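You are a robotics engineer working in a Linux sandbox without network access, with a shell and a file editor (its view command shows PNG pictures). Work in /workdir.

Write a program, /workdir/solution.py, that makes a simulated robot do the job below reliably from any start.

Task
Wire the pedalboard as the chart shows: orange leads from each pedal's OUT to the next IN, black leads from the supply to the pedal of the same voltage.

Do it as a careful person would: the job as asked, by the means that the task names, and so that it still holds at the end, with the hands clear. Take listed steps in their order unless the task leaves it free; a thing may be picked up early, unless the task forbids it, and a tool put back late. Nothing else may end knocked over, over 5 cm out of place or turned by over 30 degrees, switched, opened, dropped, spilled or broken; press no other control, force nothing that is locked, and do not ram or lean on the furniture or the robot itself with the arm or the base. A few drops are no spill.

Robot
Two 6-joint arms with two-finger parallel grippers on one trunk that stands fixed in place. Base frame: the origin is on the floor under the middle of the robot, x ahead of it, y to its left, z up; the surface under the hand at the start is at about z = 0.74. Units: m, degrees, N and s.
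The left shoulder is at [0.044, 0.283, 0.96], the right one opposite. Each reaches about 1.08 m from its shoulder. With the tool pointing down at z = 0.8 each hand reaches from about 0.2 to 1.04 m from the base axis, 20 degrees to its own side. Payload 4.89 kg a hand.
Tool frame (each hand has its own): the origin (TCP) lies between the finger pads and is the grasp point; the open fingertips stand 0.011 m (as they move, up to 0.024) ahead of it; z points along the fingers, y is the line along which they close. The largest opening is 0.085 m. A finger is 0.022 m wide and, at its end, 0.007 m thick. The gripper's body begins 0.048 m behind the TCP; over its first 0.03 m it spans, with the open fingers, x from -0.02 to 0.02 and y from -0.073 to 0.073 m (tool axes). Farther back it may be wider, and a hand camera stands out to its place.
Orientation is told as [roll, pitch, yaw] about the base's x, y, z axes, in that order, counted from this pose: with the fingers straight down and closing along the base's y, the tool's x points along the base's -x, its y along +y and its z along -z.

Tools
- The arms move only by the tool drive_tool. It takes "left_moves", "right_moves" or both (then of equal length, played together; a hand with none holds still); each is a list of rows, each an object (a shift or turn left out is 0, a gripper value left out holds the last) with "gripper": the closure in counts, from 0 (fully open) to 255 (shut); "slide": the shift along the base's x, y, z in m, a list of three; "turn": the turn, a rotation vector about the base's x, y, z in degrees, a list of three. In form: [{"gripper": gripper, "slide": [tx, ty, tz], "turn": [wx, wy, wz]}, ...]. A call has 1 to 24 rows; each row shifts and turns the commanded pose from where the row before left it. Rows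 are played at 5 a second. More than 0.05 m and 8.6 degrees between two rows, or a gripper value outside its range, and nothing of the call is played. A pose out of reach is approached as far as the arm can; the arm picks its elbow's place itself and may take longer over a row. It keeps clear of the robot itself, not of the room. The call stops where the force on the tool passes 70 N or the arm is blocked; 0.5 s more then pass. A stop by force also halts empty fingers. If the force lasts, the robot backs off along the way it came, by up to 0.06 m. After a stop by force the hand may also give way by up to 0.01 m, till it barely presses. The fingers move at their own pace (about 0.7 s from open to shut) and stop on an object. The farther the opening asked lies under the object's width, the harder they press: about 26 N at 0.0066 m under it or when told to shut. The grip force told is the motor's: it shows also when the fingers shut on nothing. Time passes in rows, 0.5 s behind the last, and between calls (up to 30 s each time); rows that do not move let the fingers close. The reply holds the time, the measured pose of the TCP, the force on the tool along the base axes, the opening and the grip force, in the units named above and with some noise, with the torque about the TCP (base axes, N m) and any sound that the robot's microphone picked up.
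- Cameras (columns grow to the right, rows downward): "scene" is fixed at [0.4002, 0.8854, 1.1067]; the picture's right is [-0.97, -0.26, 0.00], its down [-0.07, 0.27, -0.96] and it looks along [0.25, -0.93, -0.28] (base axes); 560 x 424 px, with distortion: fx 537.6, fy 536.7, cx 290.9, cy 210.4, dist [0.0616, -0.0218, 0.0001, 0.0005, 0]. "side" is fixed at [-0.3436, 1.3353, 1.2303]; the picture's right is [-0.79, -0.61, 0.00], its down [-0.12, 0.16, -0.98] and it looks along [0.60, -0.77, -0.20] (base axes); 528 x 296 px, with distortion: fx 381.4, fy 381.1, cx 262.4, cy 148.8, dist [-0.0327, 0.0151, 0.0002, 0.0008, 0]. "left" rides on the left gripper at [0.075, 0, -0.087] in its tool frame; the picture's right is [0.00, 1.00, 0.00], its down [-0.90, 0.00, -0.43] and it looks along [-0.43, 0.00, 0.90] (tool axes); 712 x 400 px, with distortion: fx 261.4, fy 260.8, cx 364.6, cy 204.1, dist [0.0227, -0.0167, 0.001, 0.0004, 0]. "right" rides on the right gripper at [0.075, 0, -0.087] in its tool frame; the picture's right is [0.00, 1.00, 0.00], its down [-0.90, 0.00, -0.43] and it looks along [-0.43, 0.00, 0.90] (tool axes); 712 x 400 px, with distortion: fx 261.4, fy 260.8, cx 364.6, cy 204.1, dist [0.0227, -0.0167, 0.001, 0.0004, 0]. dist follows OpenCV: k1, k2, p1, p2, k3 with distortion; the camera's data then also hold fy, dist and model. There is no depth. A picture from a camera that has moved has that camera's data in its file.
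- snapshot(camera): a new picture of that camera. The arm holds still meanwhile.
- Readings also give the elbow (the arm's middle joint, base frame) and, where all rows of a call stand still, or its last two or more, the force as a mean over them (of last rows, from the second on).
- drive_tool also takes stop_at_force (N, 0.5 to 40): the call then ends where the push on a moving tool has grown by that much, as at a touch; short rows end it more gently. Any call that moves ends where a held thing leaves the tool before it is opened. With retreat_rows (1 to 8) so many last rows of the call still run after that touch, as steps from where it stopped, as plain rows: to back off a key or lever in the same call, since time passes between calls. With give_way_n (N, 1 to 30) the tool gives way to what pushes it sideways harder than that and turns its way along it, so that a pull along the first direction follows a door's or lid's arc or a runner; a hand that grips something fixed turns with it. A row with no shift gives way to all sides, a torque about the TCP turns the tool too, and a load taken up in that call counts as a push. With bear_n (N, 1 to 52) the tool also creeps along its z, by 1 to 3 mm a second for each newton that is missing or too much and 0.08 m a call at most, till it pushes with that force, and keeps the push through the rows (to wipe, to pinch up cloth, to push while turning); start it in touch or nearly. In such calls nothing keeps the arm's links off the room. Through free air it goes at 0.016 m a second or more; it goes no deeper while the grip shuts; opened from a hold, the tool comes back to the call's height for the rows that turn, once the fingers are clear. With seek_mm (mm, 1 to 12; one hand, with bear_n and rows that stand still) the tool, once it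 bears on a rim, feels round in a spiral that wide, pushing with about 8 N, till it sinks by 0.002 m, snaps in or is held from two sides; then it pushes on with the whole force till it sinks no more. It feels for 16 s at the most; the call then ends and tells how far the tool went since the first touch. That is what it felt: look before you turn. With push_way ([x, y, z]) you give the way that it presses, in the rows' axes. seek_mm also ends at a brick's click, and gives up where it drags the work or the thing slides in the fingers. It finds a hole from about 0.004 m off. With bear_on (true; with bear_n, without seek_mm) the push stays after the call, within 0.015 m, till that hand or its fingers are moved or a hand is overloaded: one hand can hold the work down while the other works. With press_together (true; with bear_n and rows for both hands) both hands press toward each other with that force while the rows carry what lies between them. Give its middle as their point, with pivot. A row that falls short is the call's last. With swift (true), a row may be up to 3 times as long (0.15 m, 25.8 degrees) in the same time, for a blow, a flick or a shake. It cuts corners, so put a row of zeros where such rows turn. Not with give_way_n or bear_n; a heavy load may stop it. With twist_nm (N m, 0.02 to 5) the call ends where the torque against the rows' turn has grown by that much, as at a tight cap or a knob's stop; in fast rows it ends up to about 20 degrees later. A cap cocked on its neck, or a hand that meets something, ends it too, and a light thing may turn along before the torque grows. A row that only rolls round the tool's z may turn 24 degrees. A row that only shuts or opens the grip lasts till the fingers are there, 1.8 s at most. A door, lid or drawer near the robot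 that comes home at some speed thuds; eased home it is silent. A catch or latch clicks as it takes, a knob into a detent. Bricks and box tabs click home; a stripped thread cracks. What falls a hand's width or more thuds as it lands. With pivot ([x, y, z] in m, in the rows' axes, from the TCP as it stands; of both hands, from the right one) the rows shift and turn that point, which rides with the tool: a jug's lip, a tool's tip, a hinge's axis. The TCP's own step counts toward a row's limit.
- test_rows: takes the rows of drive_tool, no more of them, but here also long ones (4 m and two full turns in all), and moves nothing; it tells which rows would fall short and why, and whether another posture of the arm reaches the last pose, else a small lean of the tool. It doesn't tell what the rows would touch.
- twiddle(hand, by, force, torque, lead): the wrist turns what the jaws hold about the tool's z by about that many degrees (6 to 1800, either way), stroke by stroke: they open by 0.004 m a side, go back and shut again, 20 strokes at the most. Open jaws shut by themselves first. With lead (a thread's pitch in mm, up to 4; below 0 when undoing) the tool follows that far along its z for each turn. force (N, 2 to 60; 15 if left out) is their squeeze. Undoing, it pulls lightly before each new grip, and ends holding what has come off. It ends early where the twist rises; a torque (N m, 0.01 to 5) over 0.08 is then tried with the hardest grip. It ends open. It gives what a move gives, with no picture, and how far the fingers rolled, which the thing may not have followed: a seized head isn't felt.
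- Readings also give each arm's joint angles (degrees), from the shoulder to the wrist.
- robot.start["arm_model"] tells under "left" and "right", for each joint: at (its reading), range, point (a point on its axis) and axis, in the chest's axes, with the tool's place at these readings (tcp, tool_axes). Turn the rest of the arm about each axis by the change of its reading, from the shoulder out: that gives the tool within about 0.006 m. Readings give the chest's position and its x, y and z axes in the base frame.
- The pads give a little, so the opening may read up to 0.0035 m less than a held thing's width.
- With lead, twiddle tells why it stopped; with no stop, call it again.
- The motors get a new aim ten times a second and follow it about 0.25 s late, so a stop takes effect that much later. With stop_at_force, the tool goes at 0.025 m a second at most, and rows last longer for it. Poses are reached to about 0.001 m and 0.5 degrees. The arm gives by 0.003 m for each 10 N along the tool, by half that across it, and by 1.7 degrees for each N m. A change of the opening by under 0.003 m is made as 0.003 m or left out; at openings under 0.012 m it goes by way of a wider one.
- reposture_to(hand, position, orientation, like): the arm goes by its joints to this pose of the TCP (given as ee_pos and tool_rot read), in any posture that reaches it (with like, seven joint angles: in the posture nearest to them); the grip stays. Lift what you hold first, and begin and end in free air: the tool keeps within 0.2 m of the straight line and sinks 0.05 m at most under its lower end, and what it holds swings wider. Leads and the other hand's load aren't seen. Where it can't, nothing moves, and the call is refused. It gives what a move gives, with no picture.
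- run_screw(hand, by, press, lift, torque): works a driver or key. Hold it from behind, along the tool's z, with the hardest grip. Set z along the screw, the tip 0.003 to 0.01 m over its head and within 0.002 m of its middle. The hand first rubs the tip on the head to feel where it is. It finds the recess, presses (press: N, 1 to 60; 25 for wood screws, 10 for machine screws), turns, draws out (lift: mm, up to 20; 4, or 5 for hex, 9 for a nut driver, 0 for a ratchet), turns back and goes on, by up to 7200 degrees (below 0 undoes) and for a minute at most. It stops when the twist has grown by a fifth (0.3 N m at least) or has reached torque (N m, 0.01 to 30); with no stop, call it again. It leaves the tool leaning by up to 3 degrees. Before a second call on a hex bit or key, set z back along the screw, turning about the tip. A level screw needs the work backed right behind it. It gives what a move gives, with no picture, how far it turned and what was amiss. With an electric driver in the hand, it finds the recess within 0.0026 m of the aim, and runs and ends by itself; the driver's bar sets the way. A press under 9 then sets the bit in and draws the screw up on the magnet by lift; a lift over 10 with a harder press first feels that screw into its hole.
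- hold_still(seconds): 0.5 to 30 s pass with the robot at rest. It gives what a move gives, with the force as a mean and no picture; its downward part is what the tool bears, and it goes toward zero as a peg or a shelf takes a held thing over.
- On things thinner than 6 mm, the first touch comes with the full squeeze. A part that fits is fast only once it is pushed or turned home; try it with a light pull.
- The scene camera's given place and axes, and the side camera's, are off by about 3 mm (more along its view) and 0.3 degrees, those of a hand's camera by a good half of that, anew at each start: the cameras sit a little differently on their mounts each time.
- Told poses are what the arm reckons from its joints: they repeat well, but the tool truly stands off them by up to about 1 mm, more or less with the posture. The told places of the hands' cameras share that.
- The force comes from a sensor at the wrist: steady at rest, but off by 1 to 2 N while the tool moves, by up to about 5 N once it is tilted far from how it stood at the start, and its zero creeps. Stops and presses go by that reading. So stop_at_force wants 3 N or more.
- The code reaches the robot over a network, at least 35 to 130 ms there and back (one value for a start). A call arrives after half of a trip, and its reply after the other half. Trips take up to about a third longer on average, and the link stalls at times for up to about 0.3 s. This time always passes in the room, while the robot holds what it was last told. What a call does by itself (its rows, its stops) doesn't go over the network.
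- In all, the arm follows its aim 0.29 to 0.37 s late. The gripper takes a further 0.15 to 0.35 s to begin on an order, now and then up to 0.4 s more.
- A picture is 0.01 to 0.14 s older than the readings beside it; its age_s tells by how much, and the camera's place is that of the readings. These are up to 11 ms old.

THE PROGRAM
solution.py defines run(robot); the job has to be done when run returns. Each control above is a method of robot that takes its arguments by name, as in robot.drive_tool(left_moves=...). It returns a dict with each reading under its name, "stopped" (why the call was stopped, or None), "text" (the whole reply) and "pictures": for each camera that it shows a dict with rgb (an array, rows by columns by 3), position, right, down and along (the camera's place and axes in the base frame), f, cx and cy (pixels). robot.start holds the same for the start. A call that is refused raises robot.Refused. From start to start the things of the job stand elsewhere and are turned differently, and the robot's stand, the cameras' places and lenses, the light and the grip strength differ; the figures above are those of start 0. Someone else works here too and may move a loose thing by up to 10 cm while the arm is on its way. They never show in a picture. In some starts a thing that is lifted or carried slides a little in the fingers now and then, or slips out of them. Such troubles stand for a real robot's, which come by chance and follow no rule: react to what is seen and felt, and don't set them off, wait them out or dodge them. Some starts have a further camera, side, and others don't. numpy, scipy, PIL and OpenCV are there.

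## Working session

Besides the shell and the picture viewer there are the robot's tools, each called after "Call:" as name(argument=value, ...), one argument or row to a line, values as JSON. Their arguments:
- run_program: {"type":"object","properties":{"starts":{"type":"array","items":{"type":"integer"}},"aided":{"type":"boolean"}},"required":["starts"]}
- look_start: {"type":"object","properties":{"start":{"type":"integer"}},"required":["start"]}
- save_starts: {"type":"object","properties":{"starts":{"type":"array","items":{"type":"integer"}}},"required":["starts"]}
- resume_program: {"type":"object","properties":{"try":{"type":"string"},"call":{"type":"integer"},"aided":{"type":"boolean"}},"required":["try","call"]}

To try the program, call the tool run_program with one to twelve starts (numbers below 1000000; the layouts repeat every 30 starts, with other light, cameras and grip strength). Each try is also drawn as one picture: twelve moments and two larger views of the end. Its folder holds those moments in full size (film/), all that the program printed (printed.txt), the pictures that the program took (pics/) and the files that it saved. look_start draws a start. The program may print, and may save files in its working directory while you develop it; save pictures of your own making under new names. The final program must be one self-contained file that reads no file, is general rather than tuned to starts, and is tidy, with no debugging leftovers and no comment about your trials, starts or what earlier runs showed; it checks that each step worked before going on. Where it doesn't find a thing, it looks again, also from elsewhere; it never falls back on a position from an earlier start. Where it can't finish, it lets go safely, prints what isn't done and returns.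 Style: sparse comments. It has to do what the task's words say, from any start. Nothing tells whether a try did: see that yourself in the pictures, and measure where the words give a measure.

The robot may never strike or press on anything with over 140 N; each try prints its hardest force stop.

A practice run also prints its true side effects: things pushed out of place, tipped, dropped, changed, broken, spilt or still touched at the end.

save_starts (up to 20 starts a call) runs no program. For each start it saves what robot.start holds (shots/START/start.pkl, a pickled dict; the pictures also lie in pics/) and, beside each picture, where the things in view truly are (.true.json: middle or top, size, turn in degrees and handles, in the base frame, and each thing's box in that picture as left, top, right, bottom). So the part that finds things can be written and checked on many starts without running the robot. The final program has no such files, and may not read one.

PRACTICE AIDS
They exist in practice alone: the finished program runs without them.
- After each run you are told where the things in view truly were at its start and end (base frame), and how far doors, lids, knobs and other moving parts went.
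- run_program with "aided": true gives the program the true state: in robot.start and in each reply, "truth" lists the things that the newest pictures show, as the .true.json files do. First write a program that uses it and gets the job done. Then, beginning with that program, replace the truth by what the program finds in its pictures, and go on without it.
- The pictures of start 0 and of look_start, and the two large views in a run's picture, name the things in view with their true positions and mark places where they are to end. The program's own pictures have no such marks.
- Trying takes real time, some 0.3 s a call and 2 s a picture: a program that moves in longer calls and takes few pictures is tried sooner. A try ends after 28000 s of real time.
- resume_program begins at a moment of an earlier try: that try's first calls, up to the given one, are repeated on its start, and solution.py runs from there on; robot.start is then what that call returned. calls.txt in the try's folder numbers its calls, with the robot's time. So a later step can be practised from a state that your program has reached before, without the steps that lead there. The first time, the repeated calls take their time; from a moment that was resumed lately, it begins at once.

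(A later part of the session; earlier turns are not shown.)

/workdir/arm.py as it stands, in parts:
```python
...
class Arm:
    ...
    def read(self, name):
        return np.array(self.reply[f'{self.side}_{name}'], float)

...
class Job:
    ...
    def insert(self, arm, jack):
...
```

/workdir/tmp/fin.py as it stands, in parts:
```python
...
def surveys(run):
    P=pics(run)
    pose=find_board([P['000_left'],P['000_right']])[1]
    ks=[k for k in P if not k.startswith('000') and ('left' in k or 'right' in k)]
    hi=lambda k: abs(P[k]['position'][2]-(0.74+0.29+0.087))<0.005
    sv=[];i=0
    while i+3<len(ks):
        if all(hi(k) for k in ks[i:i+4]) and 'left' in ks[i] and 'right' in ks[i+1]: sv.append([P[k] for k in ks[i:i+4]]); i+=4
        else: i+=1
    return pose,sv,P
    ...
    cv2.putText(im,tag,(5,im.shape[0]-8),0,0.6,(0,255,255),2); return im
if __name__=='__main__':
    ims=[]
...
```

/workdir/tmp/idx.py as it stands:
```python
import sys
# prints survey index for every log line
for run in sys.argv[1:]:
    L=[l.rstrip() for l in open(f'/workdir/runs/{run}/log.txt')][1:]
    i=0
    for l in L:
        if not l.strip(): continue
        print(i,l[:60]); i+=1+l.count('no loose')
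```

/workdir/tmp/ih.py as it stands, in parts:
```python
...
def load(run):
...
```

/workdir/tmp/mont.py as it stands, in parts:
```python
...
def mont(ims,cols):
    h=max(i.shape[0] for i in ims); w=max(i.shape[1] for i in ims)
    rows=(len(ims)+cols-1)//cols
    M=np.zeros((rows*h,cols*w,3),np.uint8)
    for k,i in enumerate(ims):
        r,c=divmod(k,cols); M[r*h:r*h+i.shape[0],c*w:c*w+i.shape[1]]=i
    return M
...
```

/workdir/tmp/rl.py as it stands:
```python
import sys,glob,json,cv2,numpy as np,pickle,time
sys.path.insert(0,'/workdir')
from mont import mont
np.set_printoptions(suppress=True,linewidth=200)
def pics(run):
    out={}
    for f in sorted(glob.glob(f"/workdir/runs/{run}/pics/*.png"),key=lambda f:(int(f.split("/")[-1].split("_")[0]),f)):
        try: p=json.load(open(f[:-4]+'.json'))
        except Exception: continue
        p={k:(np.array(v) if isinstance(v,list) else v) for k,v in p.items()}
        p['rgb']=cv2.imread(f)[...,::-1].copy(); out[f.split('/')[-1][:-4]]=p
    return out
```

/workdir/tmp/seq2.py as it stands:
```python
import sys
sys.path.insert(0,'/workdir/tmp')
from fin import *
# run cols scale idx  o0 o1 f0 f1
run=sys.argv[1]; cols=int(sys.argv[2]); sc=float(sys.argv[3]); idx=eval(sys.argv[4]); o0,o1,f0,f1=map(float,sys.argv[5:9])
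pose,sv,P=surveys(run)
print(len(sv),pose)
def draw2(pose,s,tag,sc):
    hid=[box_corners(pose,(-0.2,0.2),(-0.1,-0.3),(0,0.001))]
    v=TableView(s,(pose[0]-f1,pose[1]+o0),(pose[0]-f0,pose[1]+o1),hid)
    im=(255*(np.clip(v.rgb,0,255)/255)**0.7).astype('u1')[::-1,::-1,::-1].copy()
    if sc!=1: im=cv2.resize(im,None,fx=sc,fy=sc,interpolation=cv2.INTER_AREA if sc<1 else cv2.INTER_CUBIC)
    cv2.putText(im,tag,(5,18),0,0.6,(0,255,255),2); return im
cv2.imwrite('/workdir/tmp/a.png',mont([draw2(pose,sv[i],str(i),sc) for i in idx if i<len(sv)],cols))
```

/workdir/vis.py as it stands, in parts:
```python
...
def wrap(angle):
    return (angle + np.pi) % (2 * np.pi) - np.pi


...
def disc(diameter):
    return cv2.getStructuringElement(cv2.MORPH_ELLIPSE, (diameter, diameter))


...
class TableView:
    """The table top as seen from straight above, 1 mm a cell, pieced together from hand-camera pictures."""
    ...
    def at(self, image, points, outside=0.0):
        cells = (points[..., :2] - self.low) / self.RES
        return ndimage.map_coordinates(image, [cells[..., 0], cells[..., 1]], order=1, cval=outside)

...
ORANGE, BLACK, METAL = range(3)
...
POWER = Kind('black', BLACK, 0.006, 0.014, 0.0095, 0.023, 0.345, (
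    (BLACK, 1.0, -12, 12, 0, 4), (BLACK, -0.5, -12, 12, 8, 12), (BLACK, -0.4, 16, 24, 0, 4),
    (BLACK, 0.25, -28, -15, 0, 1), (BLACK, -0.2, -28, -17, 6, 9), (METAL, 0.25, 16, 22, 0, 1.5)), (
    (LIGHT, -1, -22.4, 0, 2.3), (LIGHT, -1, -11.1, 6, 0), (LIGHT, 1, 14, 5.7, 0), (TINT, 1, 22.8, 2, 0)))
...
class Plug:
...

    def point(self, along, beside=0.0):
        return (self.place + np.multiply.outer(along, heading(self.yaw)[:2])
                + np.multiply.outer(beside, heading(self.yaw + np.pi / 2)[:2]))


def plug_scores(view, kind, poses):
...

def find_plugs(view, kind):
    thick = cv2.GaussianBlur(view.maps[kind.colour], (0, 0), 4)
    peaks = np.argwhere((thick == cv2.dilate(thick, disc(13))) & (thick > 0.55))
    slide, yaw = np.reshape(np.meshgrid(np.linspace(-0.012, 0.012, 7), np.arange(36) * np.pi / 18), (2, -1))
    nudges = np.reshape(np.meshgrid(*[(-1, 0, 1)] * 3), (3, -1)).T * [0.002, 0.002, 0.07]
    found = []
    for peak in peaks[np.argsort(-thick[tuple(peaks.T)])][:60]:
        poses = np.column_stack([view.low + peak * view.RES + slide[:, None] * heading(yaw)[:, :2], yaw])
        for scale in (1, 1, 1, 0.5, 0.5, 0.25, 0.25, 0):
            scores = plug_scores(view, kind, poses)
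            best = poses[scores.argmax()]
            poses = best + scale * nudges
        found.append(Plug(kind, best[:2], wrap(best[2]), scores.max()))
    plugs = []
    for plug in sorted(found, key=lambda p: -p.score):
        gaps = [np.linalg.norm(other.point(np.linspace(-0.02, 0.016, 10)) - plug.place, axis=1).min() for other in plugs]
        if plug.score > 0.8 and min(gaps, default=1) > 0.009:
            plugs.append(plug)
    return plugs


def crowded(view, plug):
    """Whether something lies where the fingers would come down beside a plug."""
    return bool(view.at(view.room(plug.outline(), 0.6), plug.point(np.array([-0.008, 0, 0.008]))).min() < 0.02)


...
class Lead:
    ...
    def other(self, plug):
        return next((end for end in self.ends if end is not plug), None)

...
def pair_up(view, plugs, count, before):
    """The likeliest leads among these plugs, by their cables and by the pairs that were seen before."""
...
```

View /workdir/tmp/a.png

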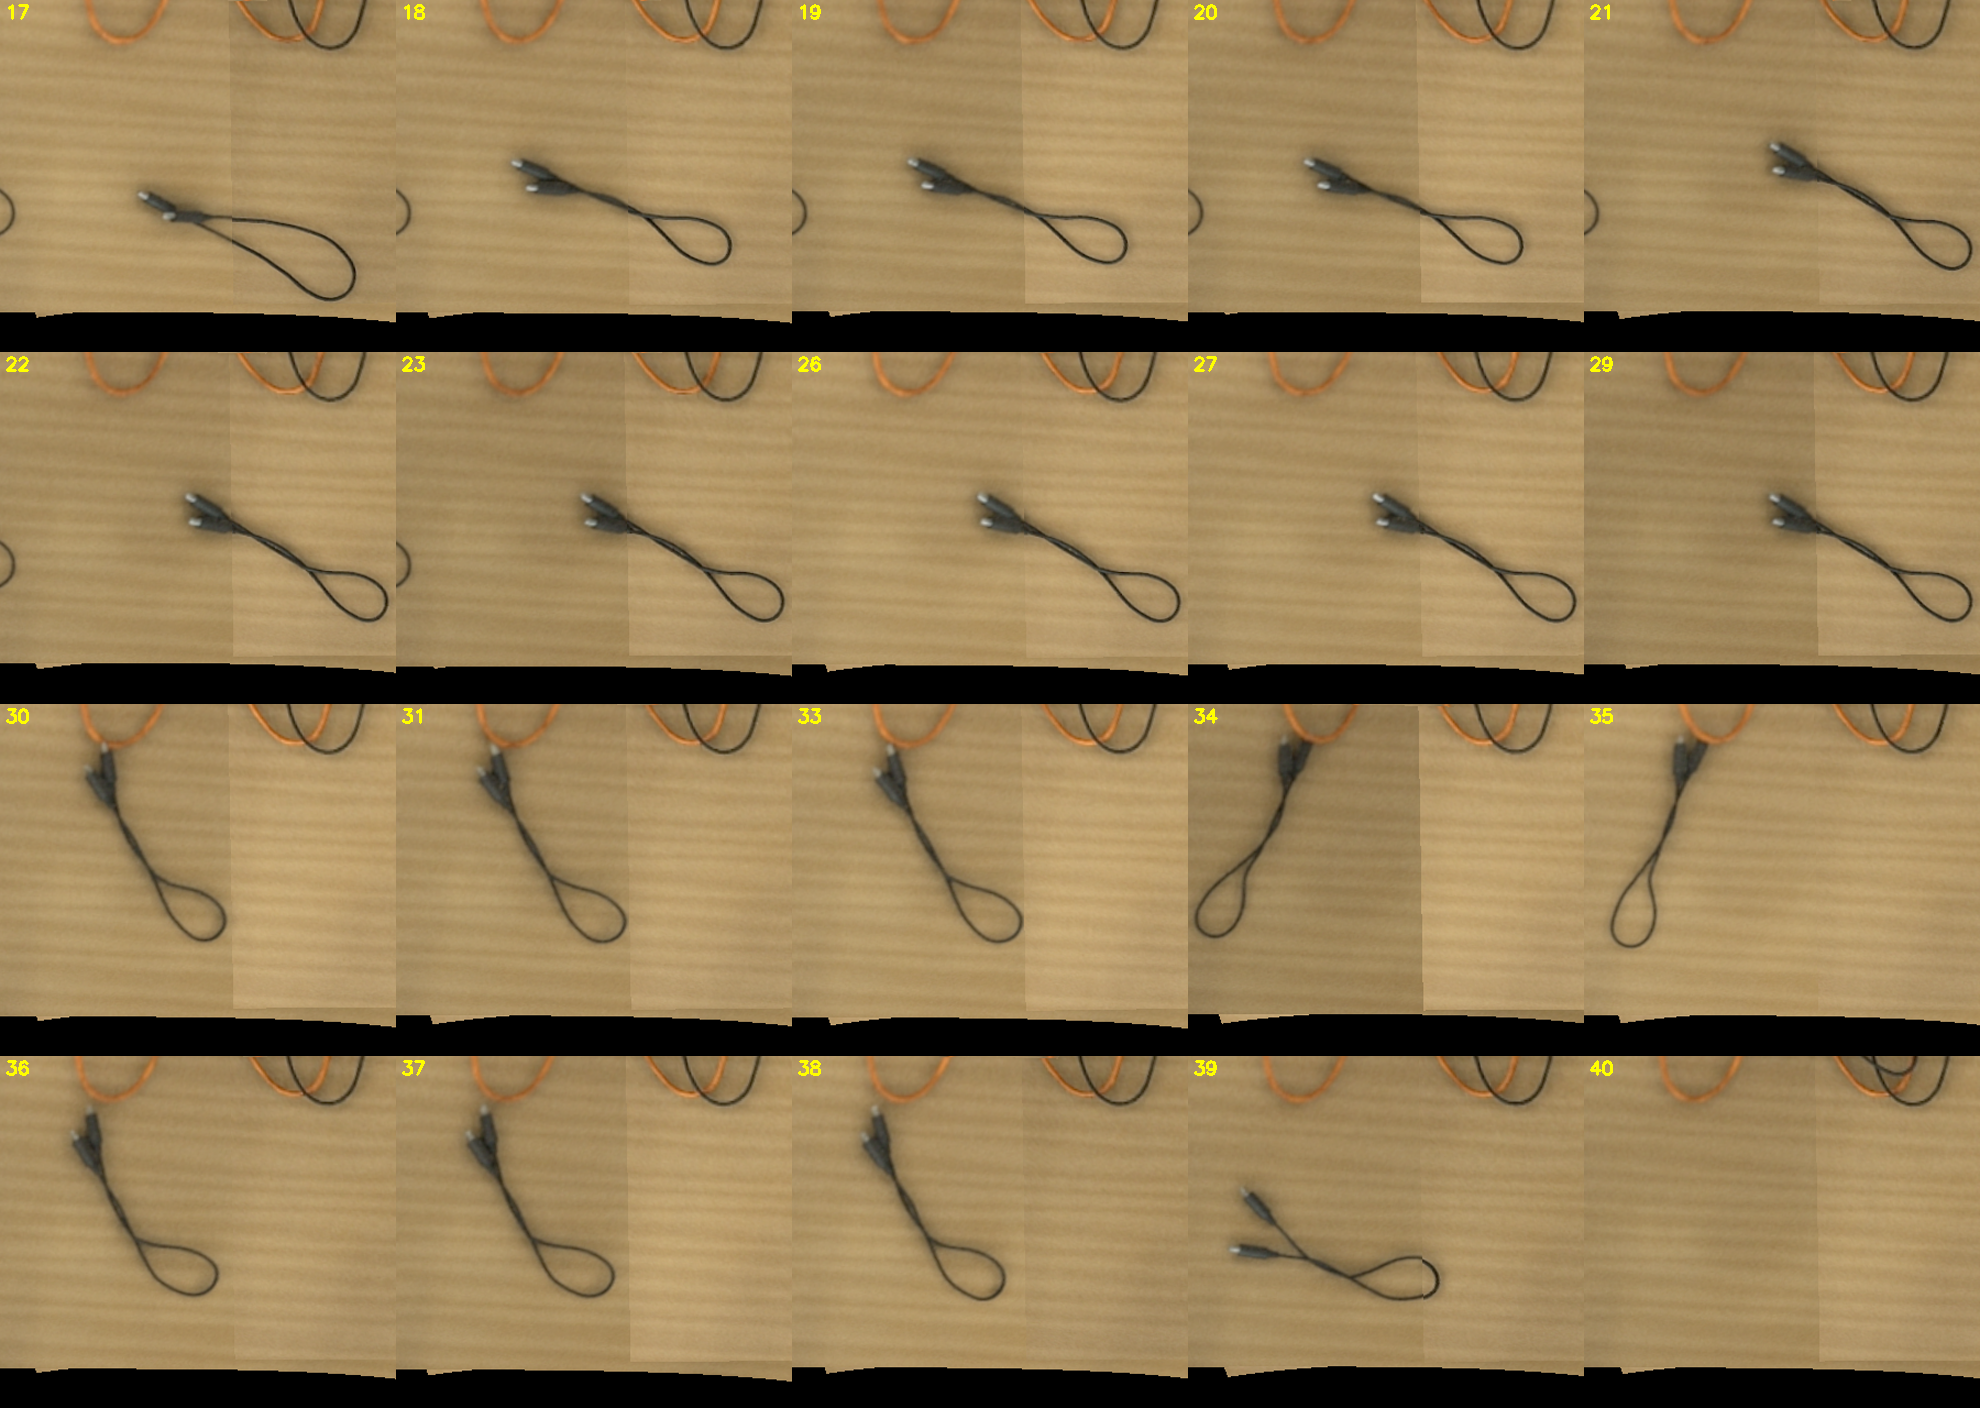

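```bash
cd /workdir && python3 tmp/idx.py 034_start82 | sed -n 1,15p | cut -c1-50; python3 tmp/seq2.py 034_start82 5 0.9 "[0,1,2,3,4,5,6,7,8,9,10,11,12,15,16]" -0.12 0.32 0.04 0.46
```

```text
0 park r@-18,19,112 c0.0 -> [-18.  32.]
1 park r@-17,16,72 c0.0 -> [-15.  29.]
2 park l@41,15,79 c0.0 -> [41. 32.]
3 park l@13,14,60 c0.0 -> [13. 32.]
4 park l@41,11,50 c0.0 -> [41. 28.]
5 park l@10,11,38 c0.0 -> [ 8. 34.]
6 spread l@27,8,121 c0.0
7 first 0.137 [28. 11.] l@25,20,27 c0.0 grip -0.6,
8 second 0.181 l@30,9,24 c0.0 grip -1.5,1.6,-6.9 h
9 spread r@-1,10,78 c0.0
10 first -0.075 [ 8. 11.] r@-4,19,-63 c0.0 grip 1.
11 second 0.075 r@6,11,49 c0.0 grip -0.7,1.2,4.6 h
12 spread r@-22,10,93 c0.0
13 first -0.137 [-26.  21.] r@-14,10,-7 c0.0 grip 
14 second -0.206 r@-26,20,-88 c0.0 grip 1.3,0.4,0.
44 [ 0.69203046 -0.07574497  0.03490659]
```

View /workdir/tmp/a.png

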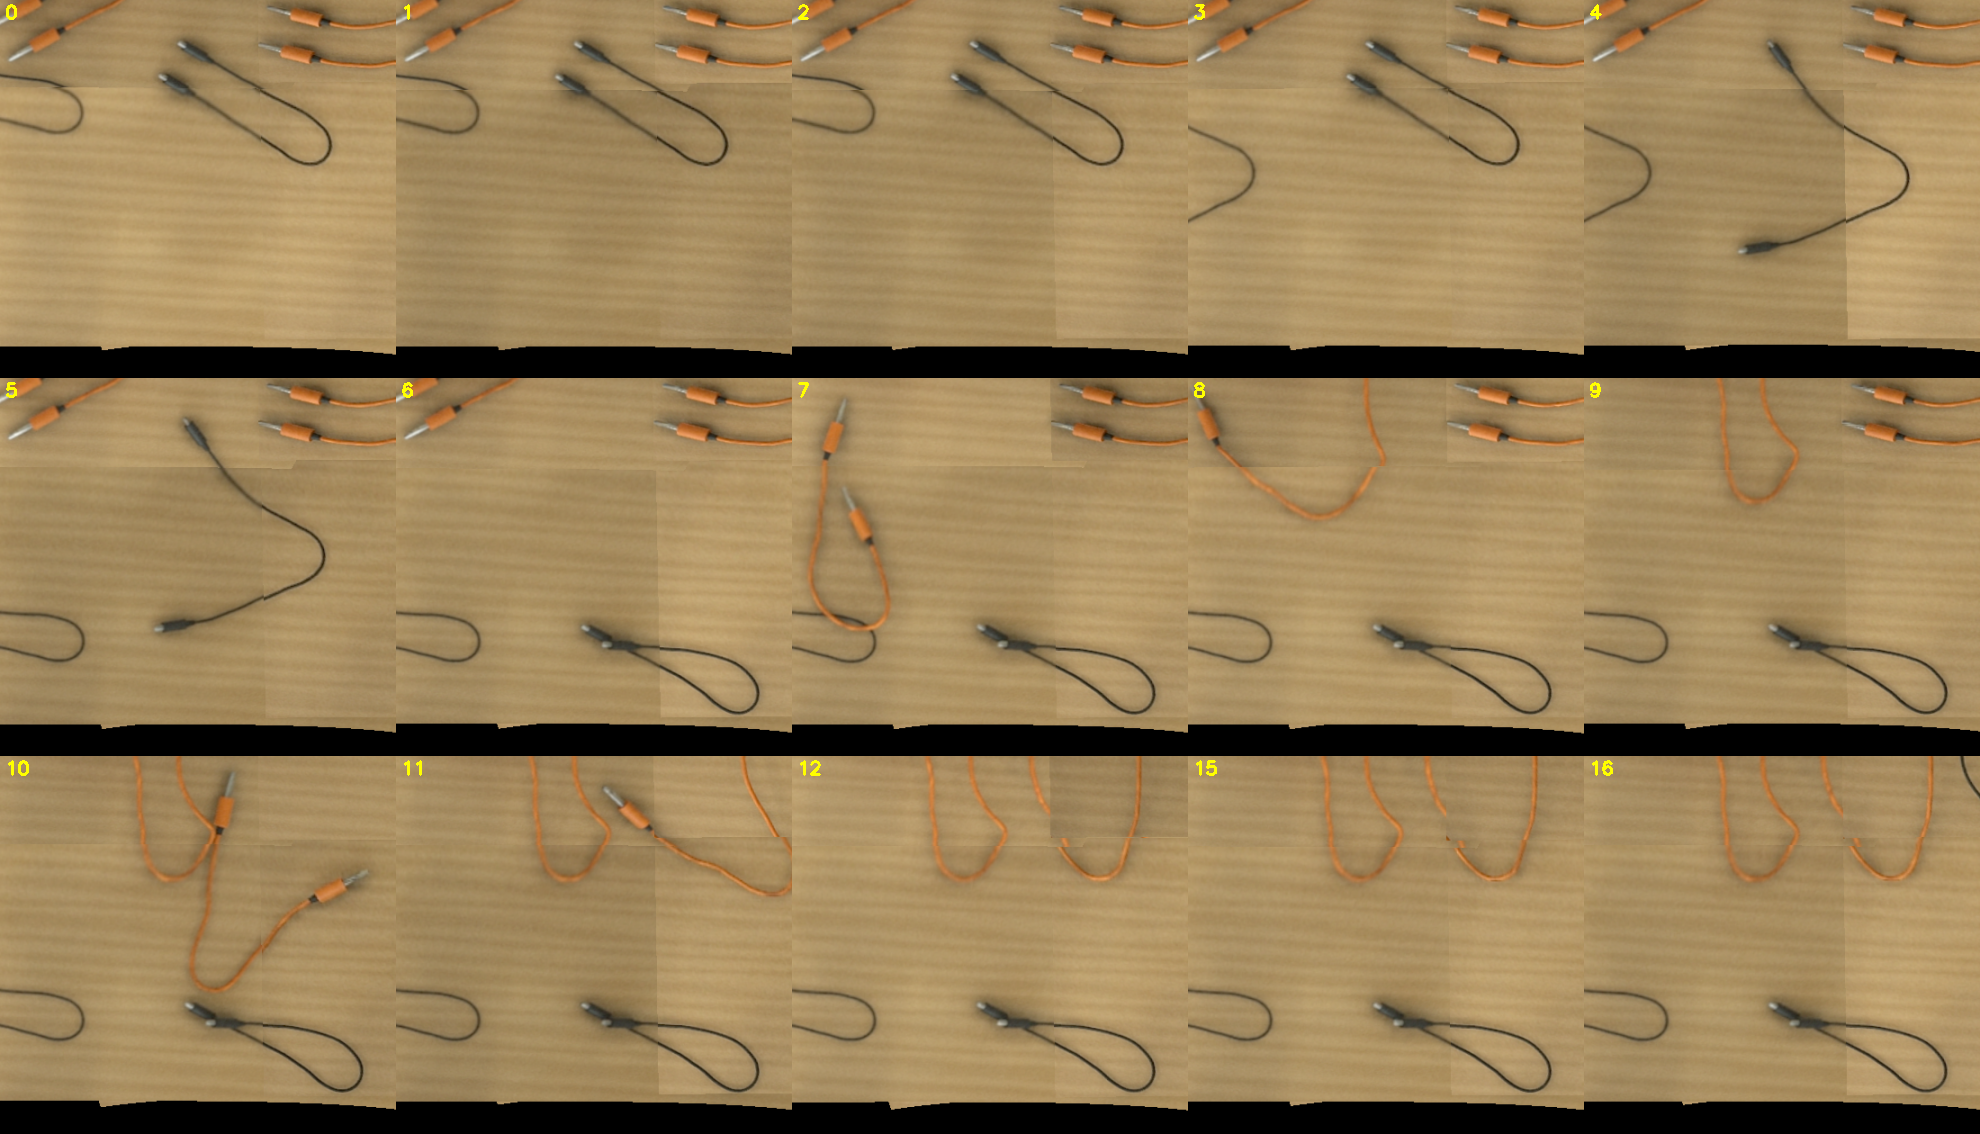

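```bash
cd /workdir && for r in 58 91 57; do python3 tmp/idx.py 034_start$r | grep -E "park|blind|stage|-0.106|0.212|0.031|0.000" | cut -c1-52 | tr '\n' '|'; echo; echo; done; python3 tmp/seq2.py 034_start58 7 0.85 "[13,14,15,16,17,18,19]" -0.42 -0.08 0.16 0.45 && cp tmp/a.png tmp/b1.png;  python3 tmp/seq2.py 034_start91 7 0.85 "[5,28,29,30,31,32,33]" 0.08 0.42 0.16 0.45 && cp tmp/a.png tmp/b2.png; python3 tmp/seq2.py 034_start57 7 0.85 "[3,5,6,7,8,9,10]" 0.02 0.36 0.10 0.39 && cp tmp/a.png tmp/b3.png; python3 -c "
import cv2,numpy as np
ims=[cv2.imread(f'/workdir/tmp/b{i}.png') for i in (1,2,3)]
w=min(i.shape[1] for i in ims)
cv2.imwrite('/workdir/tmp/a.png',np.vstack([i[:,:w] for i in ims]))"
```

```text
0 park l@12,17,85 c0.3 -> [12. 32.]|1 park l@11,13,56 c0.0 -> [12. 28.]|2 park r@-14,13,59 c0.0 -> [-14.  32.]|3 park r@-16,10,41 c0.0 -> [-17.  34.]|7 park r@19,17,158 c0.3 -> [19. 32.]|14 first -0.106 [-22.  33.] SETBACK the lead is no l|15 first -0.106 [-17.  33.] r@-22,33,-89 c0.3 w2.3 S|16 park r@-21,33,100 c1.1 cable0.04 w2.7 -> [-21.  2|17 first -0.106 [-17.  28.] r@-22,27,-90 c0.3 w2.3 S|18 park r@-17,27,100 c0.3 z8 w0.0 SETBACK the finger|19 blind first r@-24,27,97 c1.2 cable0.07 z3 w2.3 ->|20 first 0.000 [13. 32.] l@12,28,86 c0.0 grip 5.2,-0|21 second -0.106 l@12,31,131 c0.0 grip 5.4,0.0,-0.3 |22 first -0.031 [-14.  26.] r@-8,27,107 c0.0 grip 1.|25 first 0.031 [19. 32.] l@24,27,98 c0.0 grip 4.6,-0|26 second 0.212 l@2,22,-140 c0.0 grip 4.8,0.0,0.3 ho|

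0 park l@36,22,106 c0.0 -> [36. 32.]|1 park r@-3,18,124 c0.0 -> [-3. 32.]|2 park r@-17,20,103 c0.3 SETBACK the cable caught|3 park r@2,15,79 c0.0 -> [ 3. 32.]|4 park r@-29,18,86 c1.4 cable0.12 w2.2 -> [-29.  32.|5 park r@-20,16,46 c0.0 -> [-20.  32.]|11 park l@37,24,65 c0.0 -> [32. 33.]|19 park l@-15,15,177 c0.3 -> [-9. 32.]|20 park r@-17,19,-144 c0.3 -> [-23.  32.]|23 park l@-16,33,174 c0.0 -> [-14.  28.]|24 park r@-15,30,-138 c0.0 -> [-5. 32.]|25 blind first l@-10,31,-158 c0.0 grip 4.7,-0.2,-0.3|26 second 0.000 r@-17,28,-160 c1.4 cable0.04 z4 w2.5|27 second 0.000 l@1,25,-178 c0.0 grip 4.7,0.0,0.6 ho|28 first -0.031 [-16.  27.] l@-3,20,-173 c0.0 grip 4|30 first 0.212 [33. 34.] l@27,34,79 c0.0 w2.5 SETBAC|31 first 0.031 [25. 34.] l@33,34,101 c0.3 z8 w0.0 SE|32 park l@26,34,-99 c0.3 w2.5 SETBACK the fingers mi|33 park l@24,35,63 c1.2 cable0.07 z2 w0.4 -> [18. 34|34 blind first l@28,32,56 c0.0 grip 2.6,-0.2,-0.3 ho|35 second 0.212 r@14,24,139 c0.0 grip 2.7,0.2,-0.6 h|

0 park r@-7,23,68 c0.0 -> [-7. 32.]|1 park l@4,20,97 c0.0 -> [ 5. 32.]|2 park l@5,16,66 c0.0 -> [ 5. 28.]|6 park l@23,19,50 c0.3 z7 w0.0 SETBACK the fingers m|7 park l@23,21,57 c0.3 z8 w0.0 SETBACK the fingers m|8 park l@19,23,64 c1.2 cable0.05 w2.4 -> [19. 34.]|9 park l@20,22,53 c1.1 cable0.04 w2.4 -> [19. 30.]|16 first -0.106 [-6. 32.] r@-6,27,69 c0.3 grip 3.8,0|17 second 0.000 r@-6,29,160 c0.0 grip 3.2,0.2,0.3 ho|18 first -0.031 [ 0. 23.] r@-4,8,153 c0.3 grip 3.4,0|20 first 0.031 [24. 33.] l@24,28,78 c0.0 grip 3.1,0.|21 second 0.212 l@22,30,126 c0.0 grip 2.2,0.0,-0.9 h|

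28 [0.78803046 0.04025503 0.03490659]
37 [ 0.64003046 -0.14825503 -0.03490659]
23 [ 0.74003046 -0.00425503 -0.03490659]
```

View /workdir/tmp/a.png

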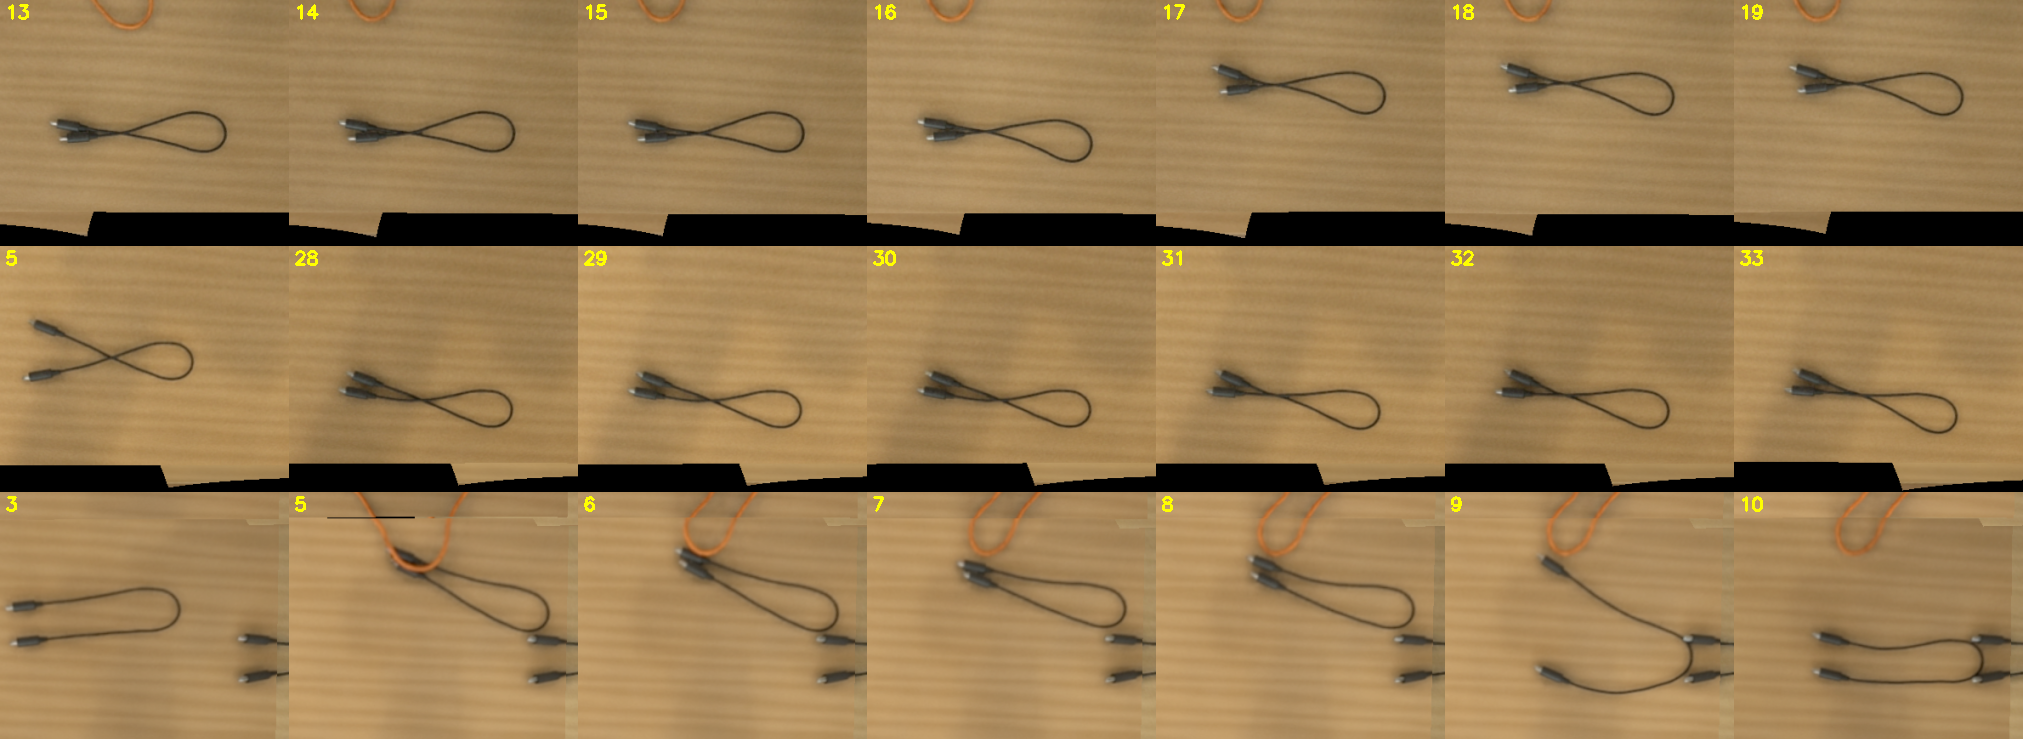

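```bash
cd /workdir && cat > tmp/twin.py <<'E'
import sys
sys.path.insert(0,'/workdir/tmp')
from fin import *
import re
CASES=[('034_start82',[17,18,21,26,30,34,36],(-0.12,0.24,0.14,0.46)),('034_start58',[14,16,17],(-0.42,-0.06,0.14,0.46)),('034_start91',[30,31,33],(0.06,0.42,0.14,0.46)),('034_start57',[6,7,8],(0.02,0.38,0.10,0.42))]
try: D=pickle.load(open('/workdir/tmp/twin.pkl','rb'))
except Exception:
    D=[]
    for run,idx,box in CASES:
        pose,sv,P=surveys(run)
        mounts=eval(open(f'/workdir/runs/{run}/log.txt').readline().split(') ')[1])
        for i in idx:
            s=[]
            for k,p in enumerate(sv[i]):
                q=dict(p); q['position']=p['position']+np.array(mounts[k%2])@np.array([p['right'],p['down'],p['along']]); s.append(q)
            D.append((run,i,pose,s,box))
    pickle.dump(D,open('/workdir/tmp/twin.pkl','wb'))
if __name__=='__main__':
  ims=[]
  for run,i,pose,s,(o0,o1,f0,f1) in D:
    v=TableView(s,(pose[0]-f1,pose[1]+o0),(pose[0]-f0,pose[1]+o1))
    plugs=find_plugs(v,POWER)
    leads=pair_up(v,plugs[:4],1,[])
    sc=1.35
    im=cv2.resize((255*(np.clip(v.rgb,0,255)/255)**0.7).astype('u1')[...,::-1].copy(),None,fx=sc,fy=sc,interpolation=cv2.INTER_CUBIC)
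    c=lambda p:tuple(int(x) for x in ((p-v.low)/v.RES*sc)[::-1])
    for l in leads:
        for p in l.cable: cv2.circle(im,c(p),1,(255,255,0),-1)
    for p in plugs:
        used=any(p in l.ends for l in leads)
        cv2.arrowedLine(im,c(p.point(-0.014)),c(p.point(0.022)),(0,255,0) if used else (0,0,255),1)
    im=im[::-1,::-1].copy()
    met=[v.at(v.maps[METAL],p.point(np.linspace(0.016,0.022,5))).mean() for p in plugs]
    cv2.putText(im,f'{run[-2:]}/{i} '+' '.join(f'{p.score:.2f}({m:.1f})' for p,m in zip(plugs,met)),(5,18),0,0.5,(0,255,255),1); ims.append(im)
  cv2.imwrite('/workdir/tmp/a.png',mont(ims,4))
E
python3 tmp/twin.py
```

```text
(no output)
```

View /workdir/tmp/a.png

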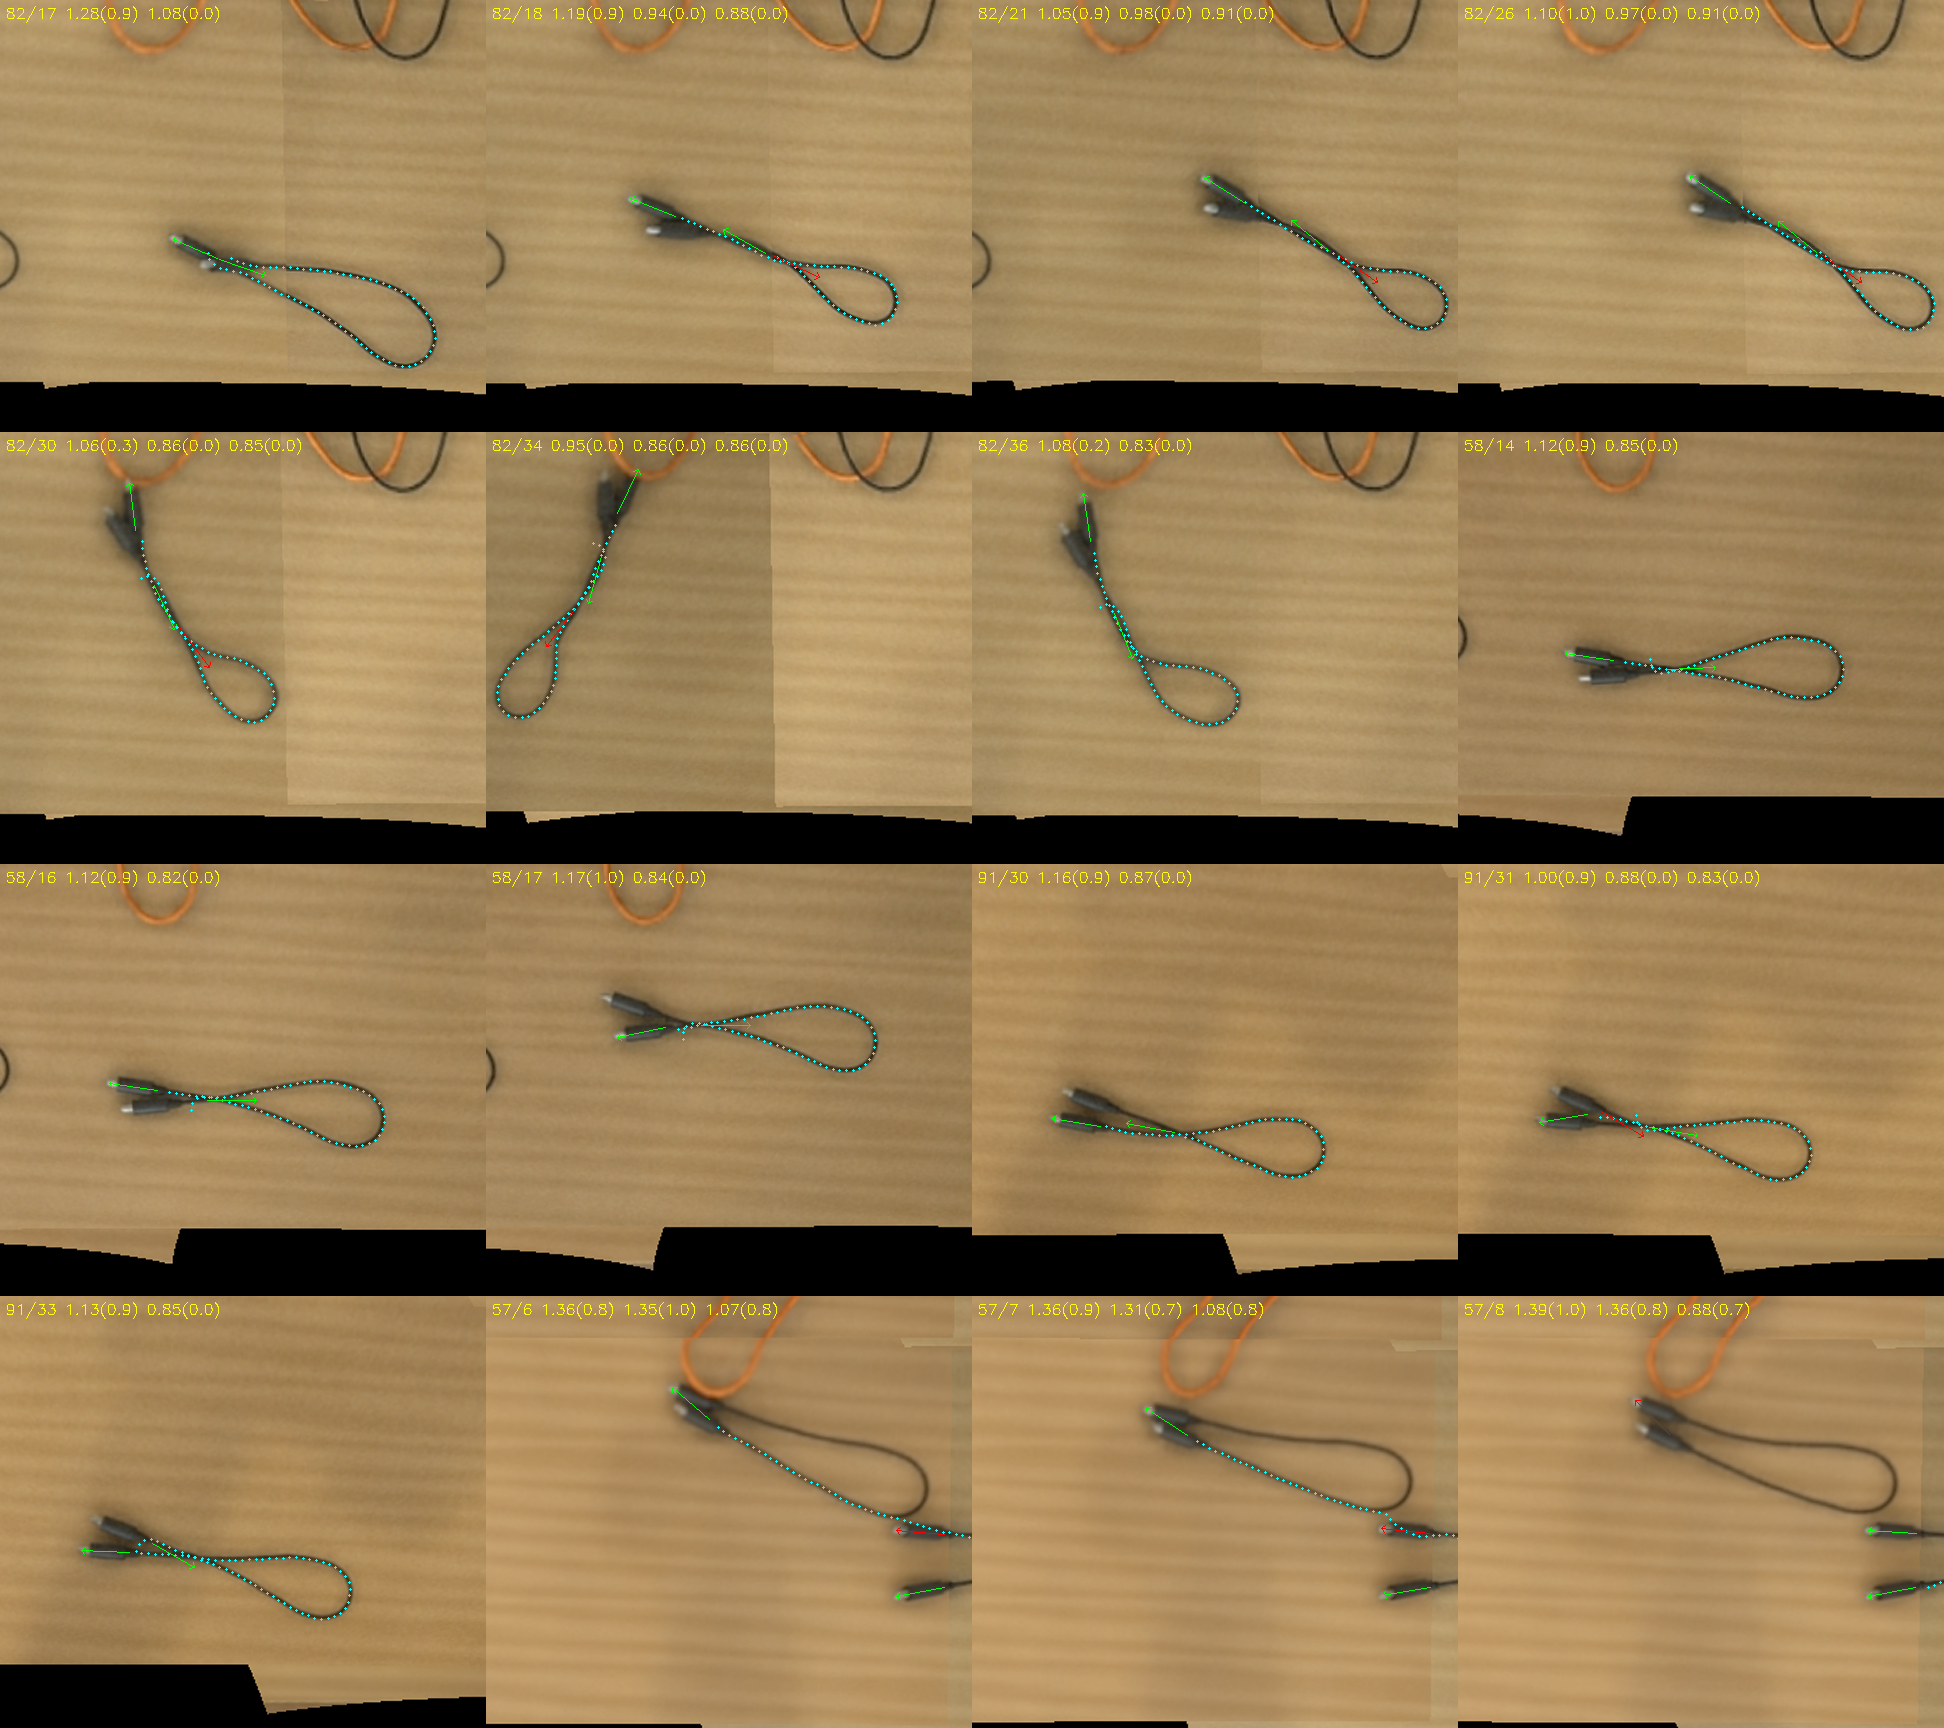

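```bash
cd /workdir && cp vis.py tmp/vis_v5.py && cp arm.py tmp/arm_v5.py && cat > tmp/tw2.py <<'E'
import sys
sys.path.insert(0,'/workdir/tmp')
from twin import *
ims=[]
for run,i,pose,s,(o0,o1,f0,f1) in D[1::2]:
    v=TableView(s,(pose[0]-f1,pose[1]+o0),(pose[0]-f0,pose[1]+o1))
    p=[p for p in find_plugs(v,POWER) if v.at(v.maps[METAL],p.point(np.linspace(0.016,0.022,5))).mean()>0.15 or True]
    p=p[-1] if run[-2:]=='57' else p[0]
    a,b=np.meshgrid(np.arange(-0.1,0.035,0.0003),np.arange(-0.03,0.03,0.0003))
    pts=p.point(a.ravel(),b.ravel()).reshape(a.shape+(2,))
    rgb=np.stack([v.at(v.rgb[...,k],pts) for k in (2,1,0)],-1)
    m=np.stack([v.at(v.maps[k],pts) for k in (2,1,0)],-1)*255
    ims.append(np.hstack([rgb,m]).astype('u1'))
cv2.imwrite('/workdir/tmp/a.png',mont(ims,2))
E
python3 tmp/tw2.py
```

```text
(no output)
```

View /workdir/tmp/a.png

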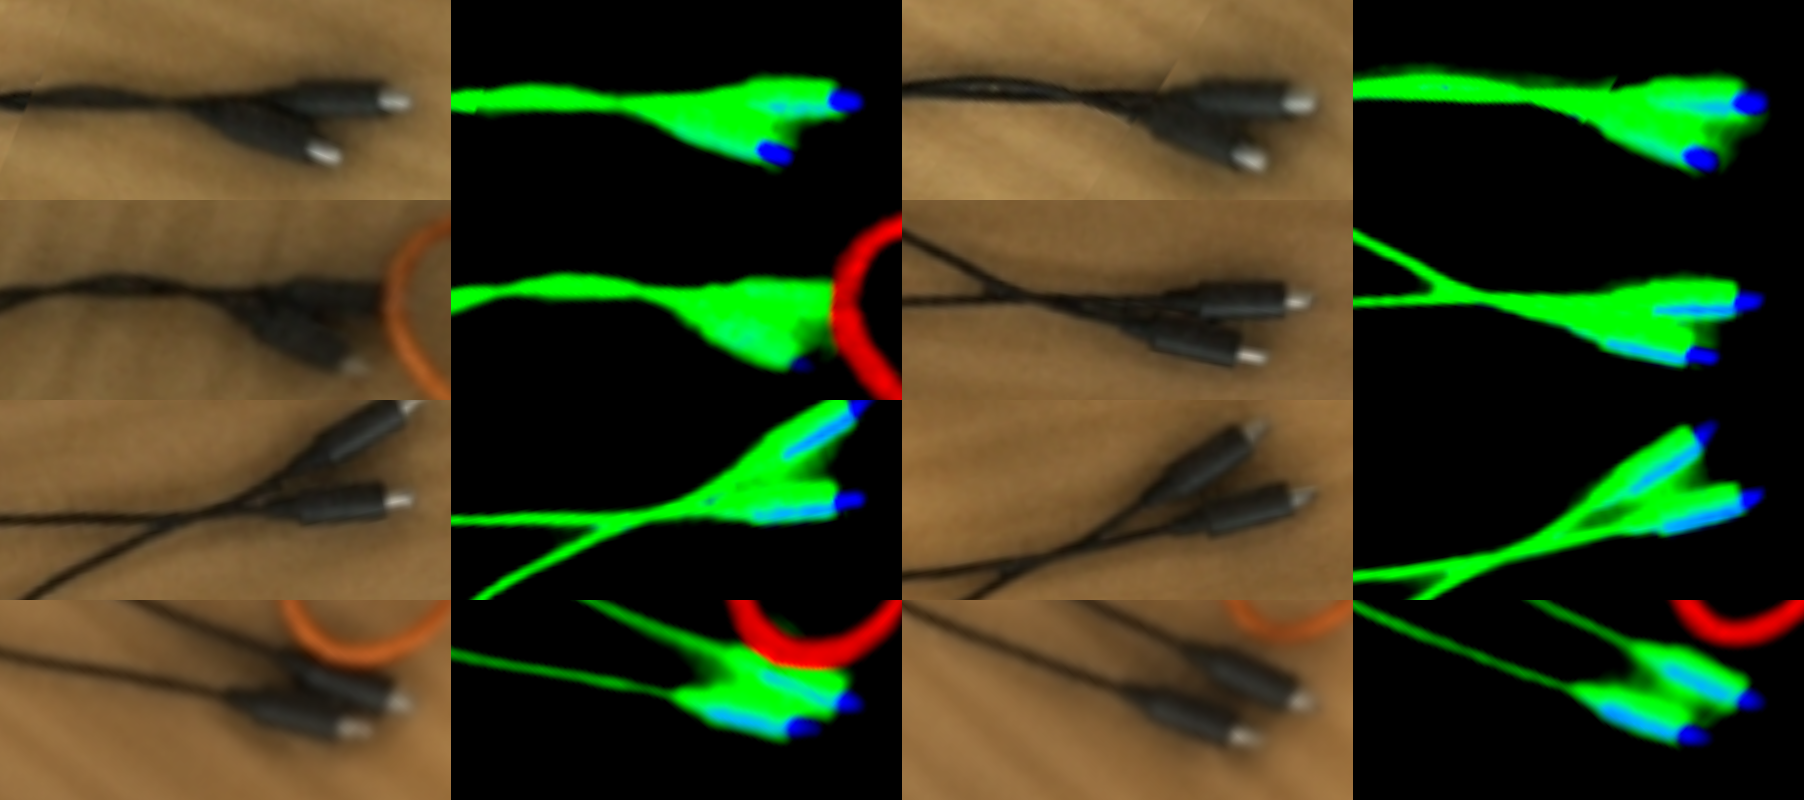

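```bash
cd /workdir && python3 - <<'E'
s=open('vis.py').read()
old=s[s.index("def find_plugs(view, kind):"):s.index("def crowded(view, plug):")]
new='''def refine_plug(view, kind, pose):
    nudges = np.reshape(np.meshgrid(*[(-1, 0, 1)] * 3), (3, -1)).T * [0.002, 0.002, 0.07]
    for scale in (1, 1, 1, 0.5, 0.5, 0.25, 0.25):
        scores = plug_scores(view, kind, pose + scale * nudges)
        pose = pose + scale * nudges[scores.argmax()]
    return Plug(kind, pose[:2], wrap(pose[2]), scores.max())


def find_plugs(view, kind):
    thick = cv2.GaussianBlur(view.maps[kind.colour], (0, 0), 4)
    peaks = np.argwhere((thick == cv2.dilate(thick, disc(13))) & (thick > 0.55))
    steps = np.linspace(-0.016, 0.016, 9)
    around = np.reshape(np.meshgrid(steps, steps, np.arange(24) * np.pi / 12), (3, -1)).T
    found = []
    for peak in peaks[np.argsort(-thick[tuple(peaks.T)])][:60]:
        poses = around + np.append(view.low + peak * view.RES, 0)
        poses = poses[view.at(thick, poses) > 0.45]
        scores = plug_scores(view, kind, poses)
        # Two plugs side by side show as one blob.
        for _ in range(2):
            found.append(refine_plug(view, kind, poses[scores.argmax()]))
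            scores[found[-1].distance(poses[:, :2]) < 0.009] = 0
    plugs = []
    for plug in sorted(found, key=lambda p: -p.score):
        if plug.score > 0.8 and all(other.distance(plug.place) > 0.009 for other in plugs):
            plugs.append(plug)
    return plugs


'''
s=s.replace(old,new)
s=s.replace('''    def point(self, along, beside=0.0):''','''    def distance(self, places):
        return cKDTree(self.point(np.linspace(-self.kind.tail, self.kind.shoulder, 20))).query(places)[0]

    def point(self, along, beside=0.0):''')
s=s.replace("(BLACK, 1.0, -12, 12, 0, 4), (BLACK, -0.5, -12, 12, 8, 12)","(BLACK, 1.0, -11, 12, 1.5, 5.5), (BLACK, -0.5, -12, 12, 8, 12)")
s=s.replace("(METAL, 0.25, 16, 22, 0, 1.5)","(METAL, 0.3, 16, 22, 0, 1.5)")
open('vis.py','w').write(s)
E
python3 tmp/twin.py
```

```text
(no output)
```

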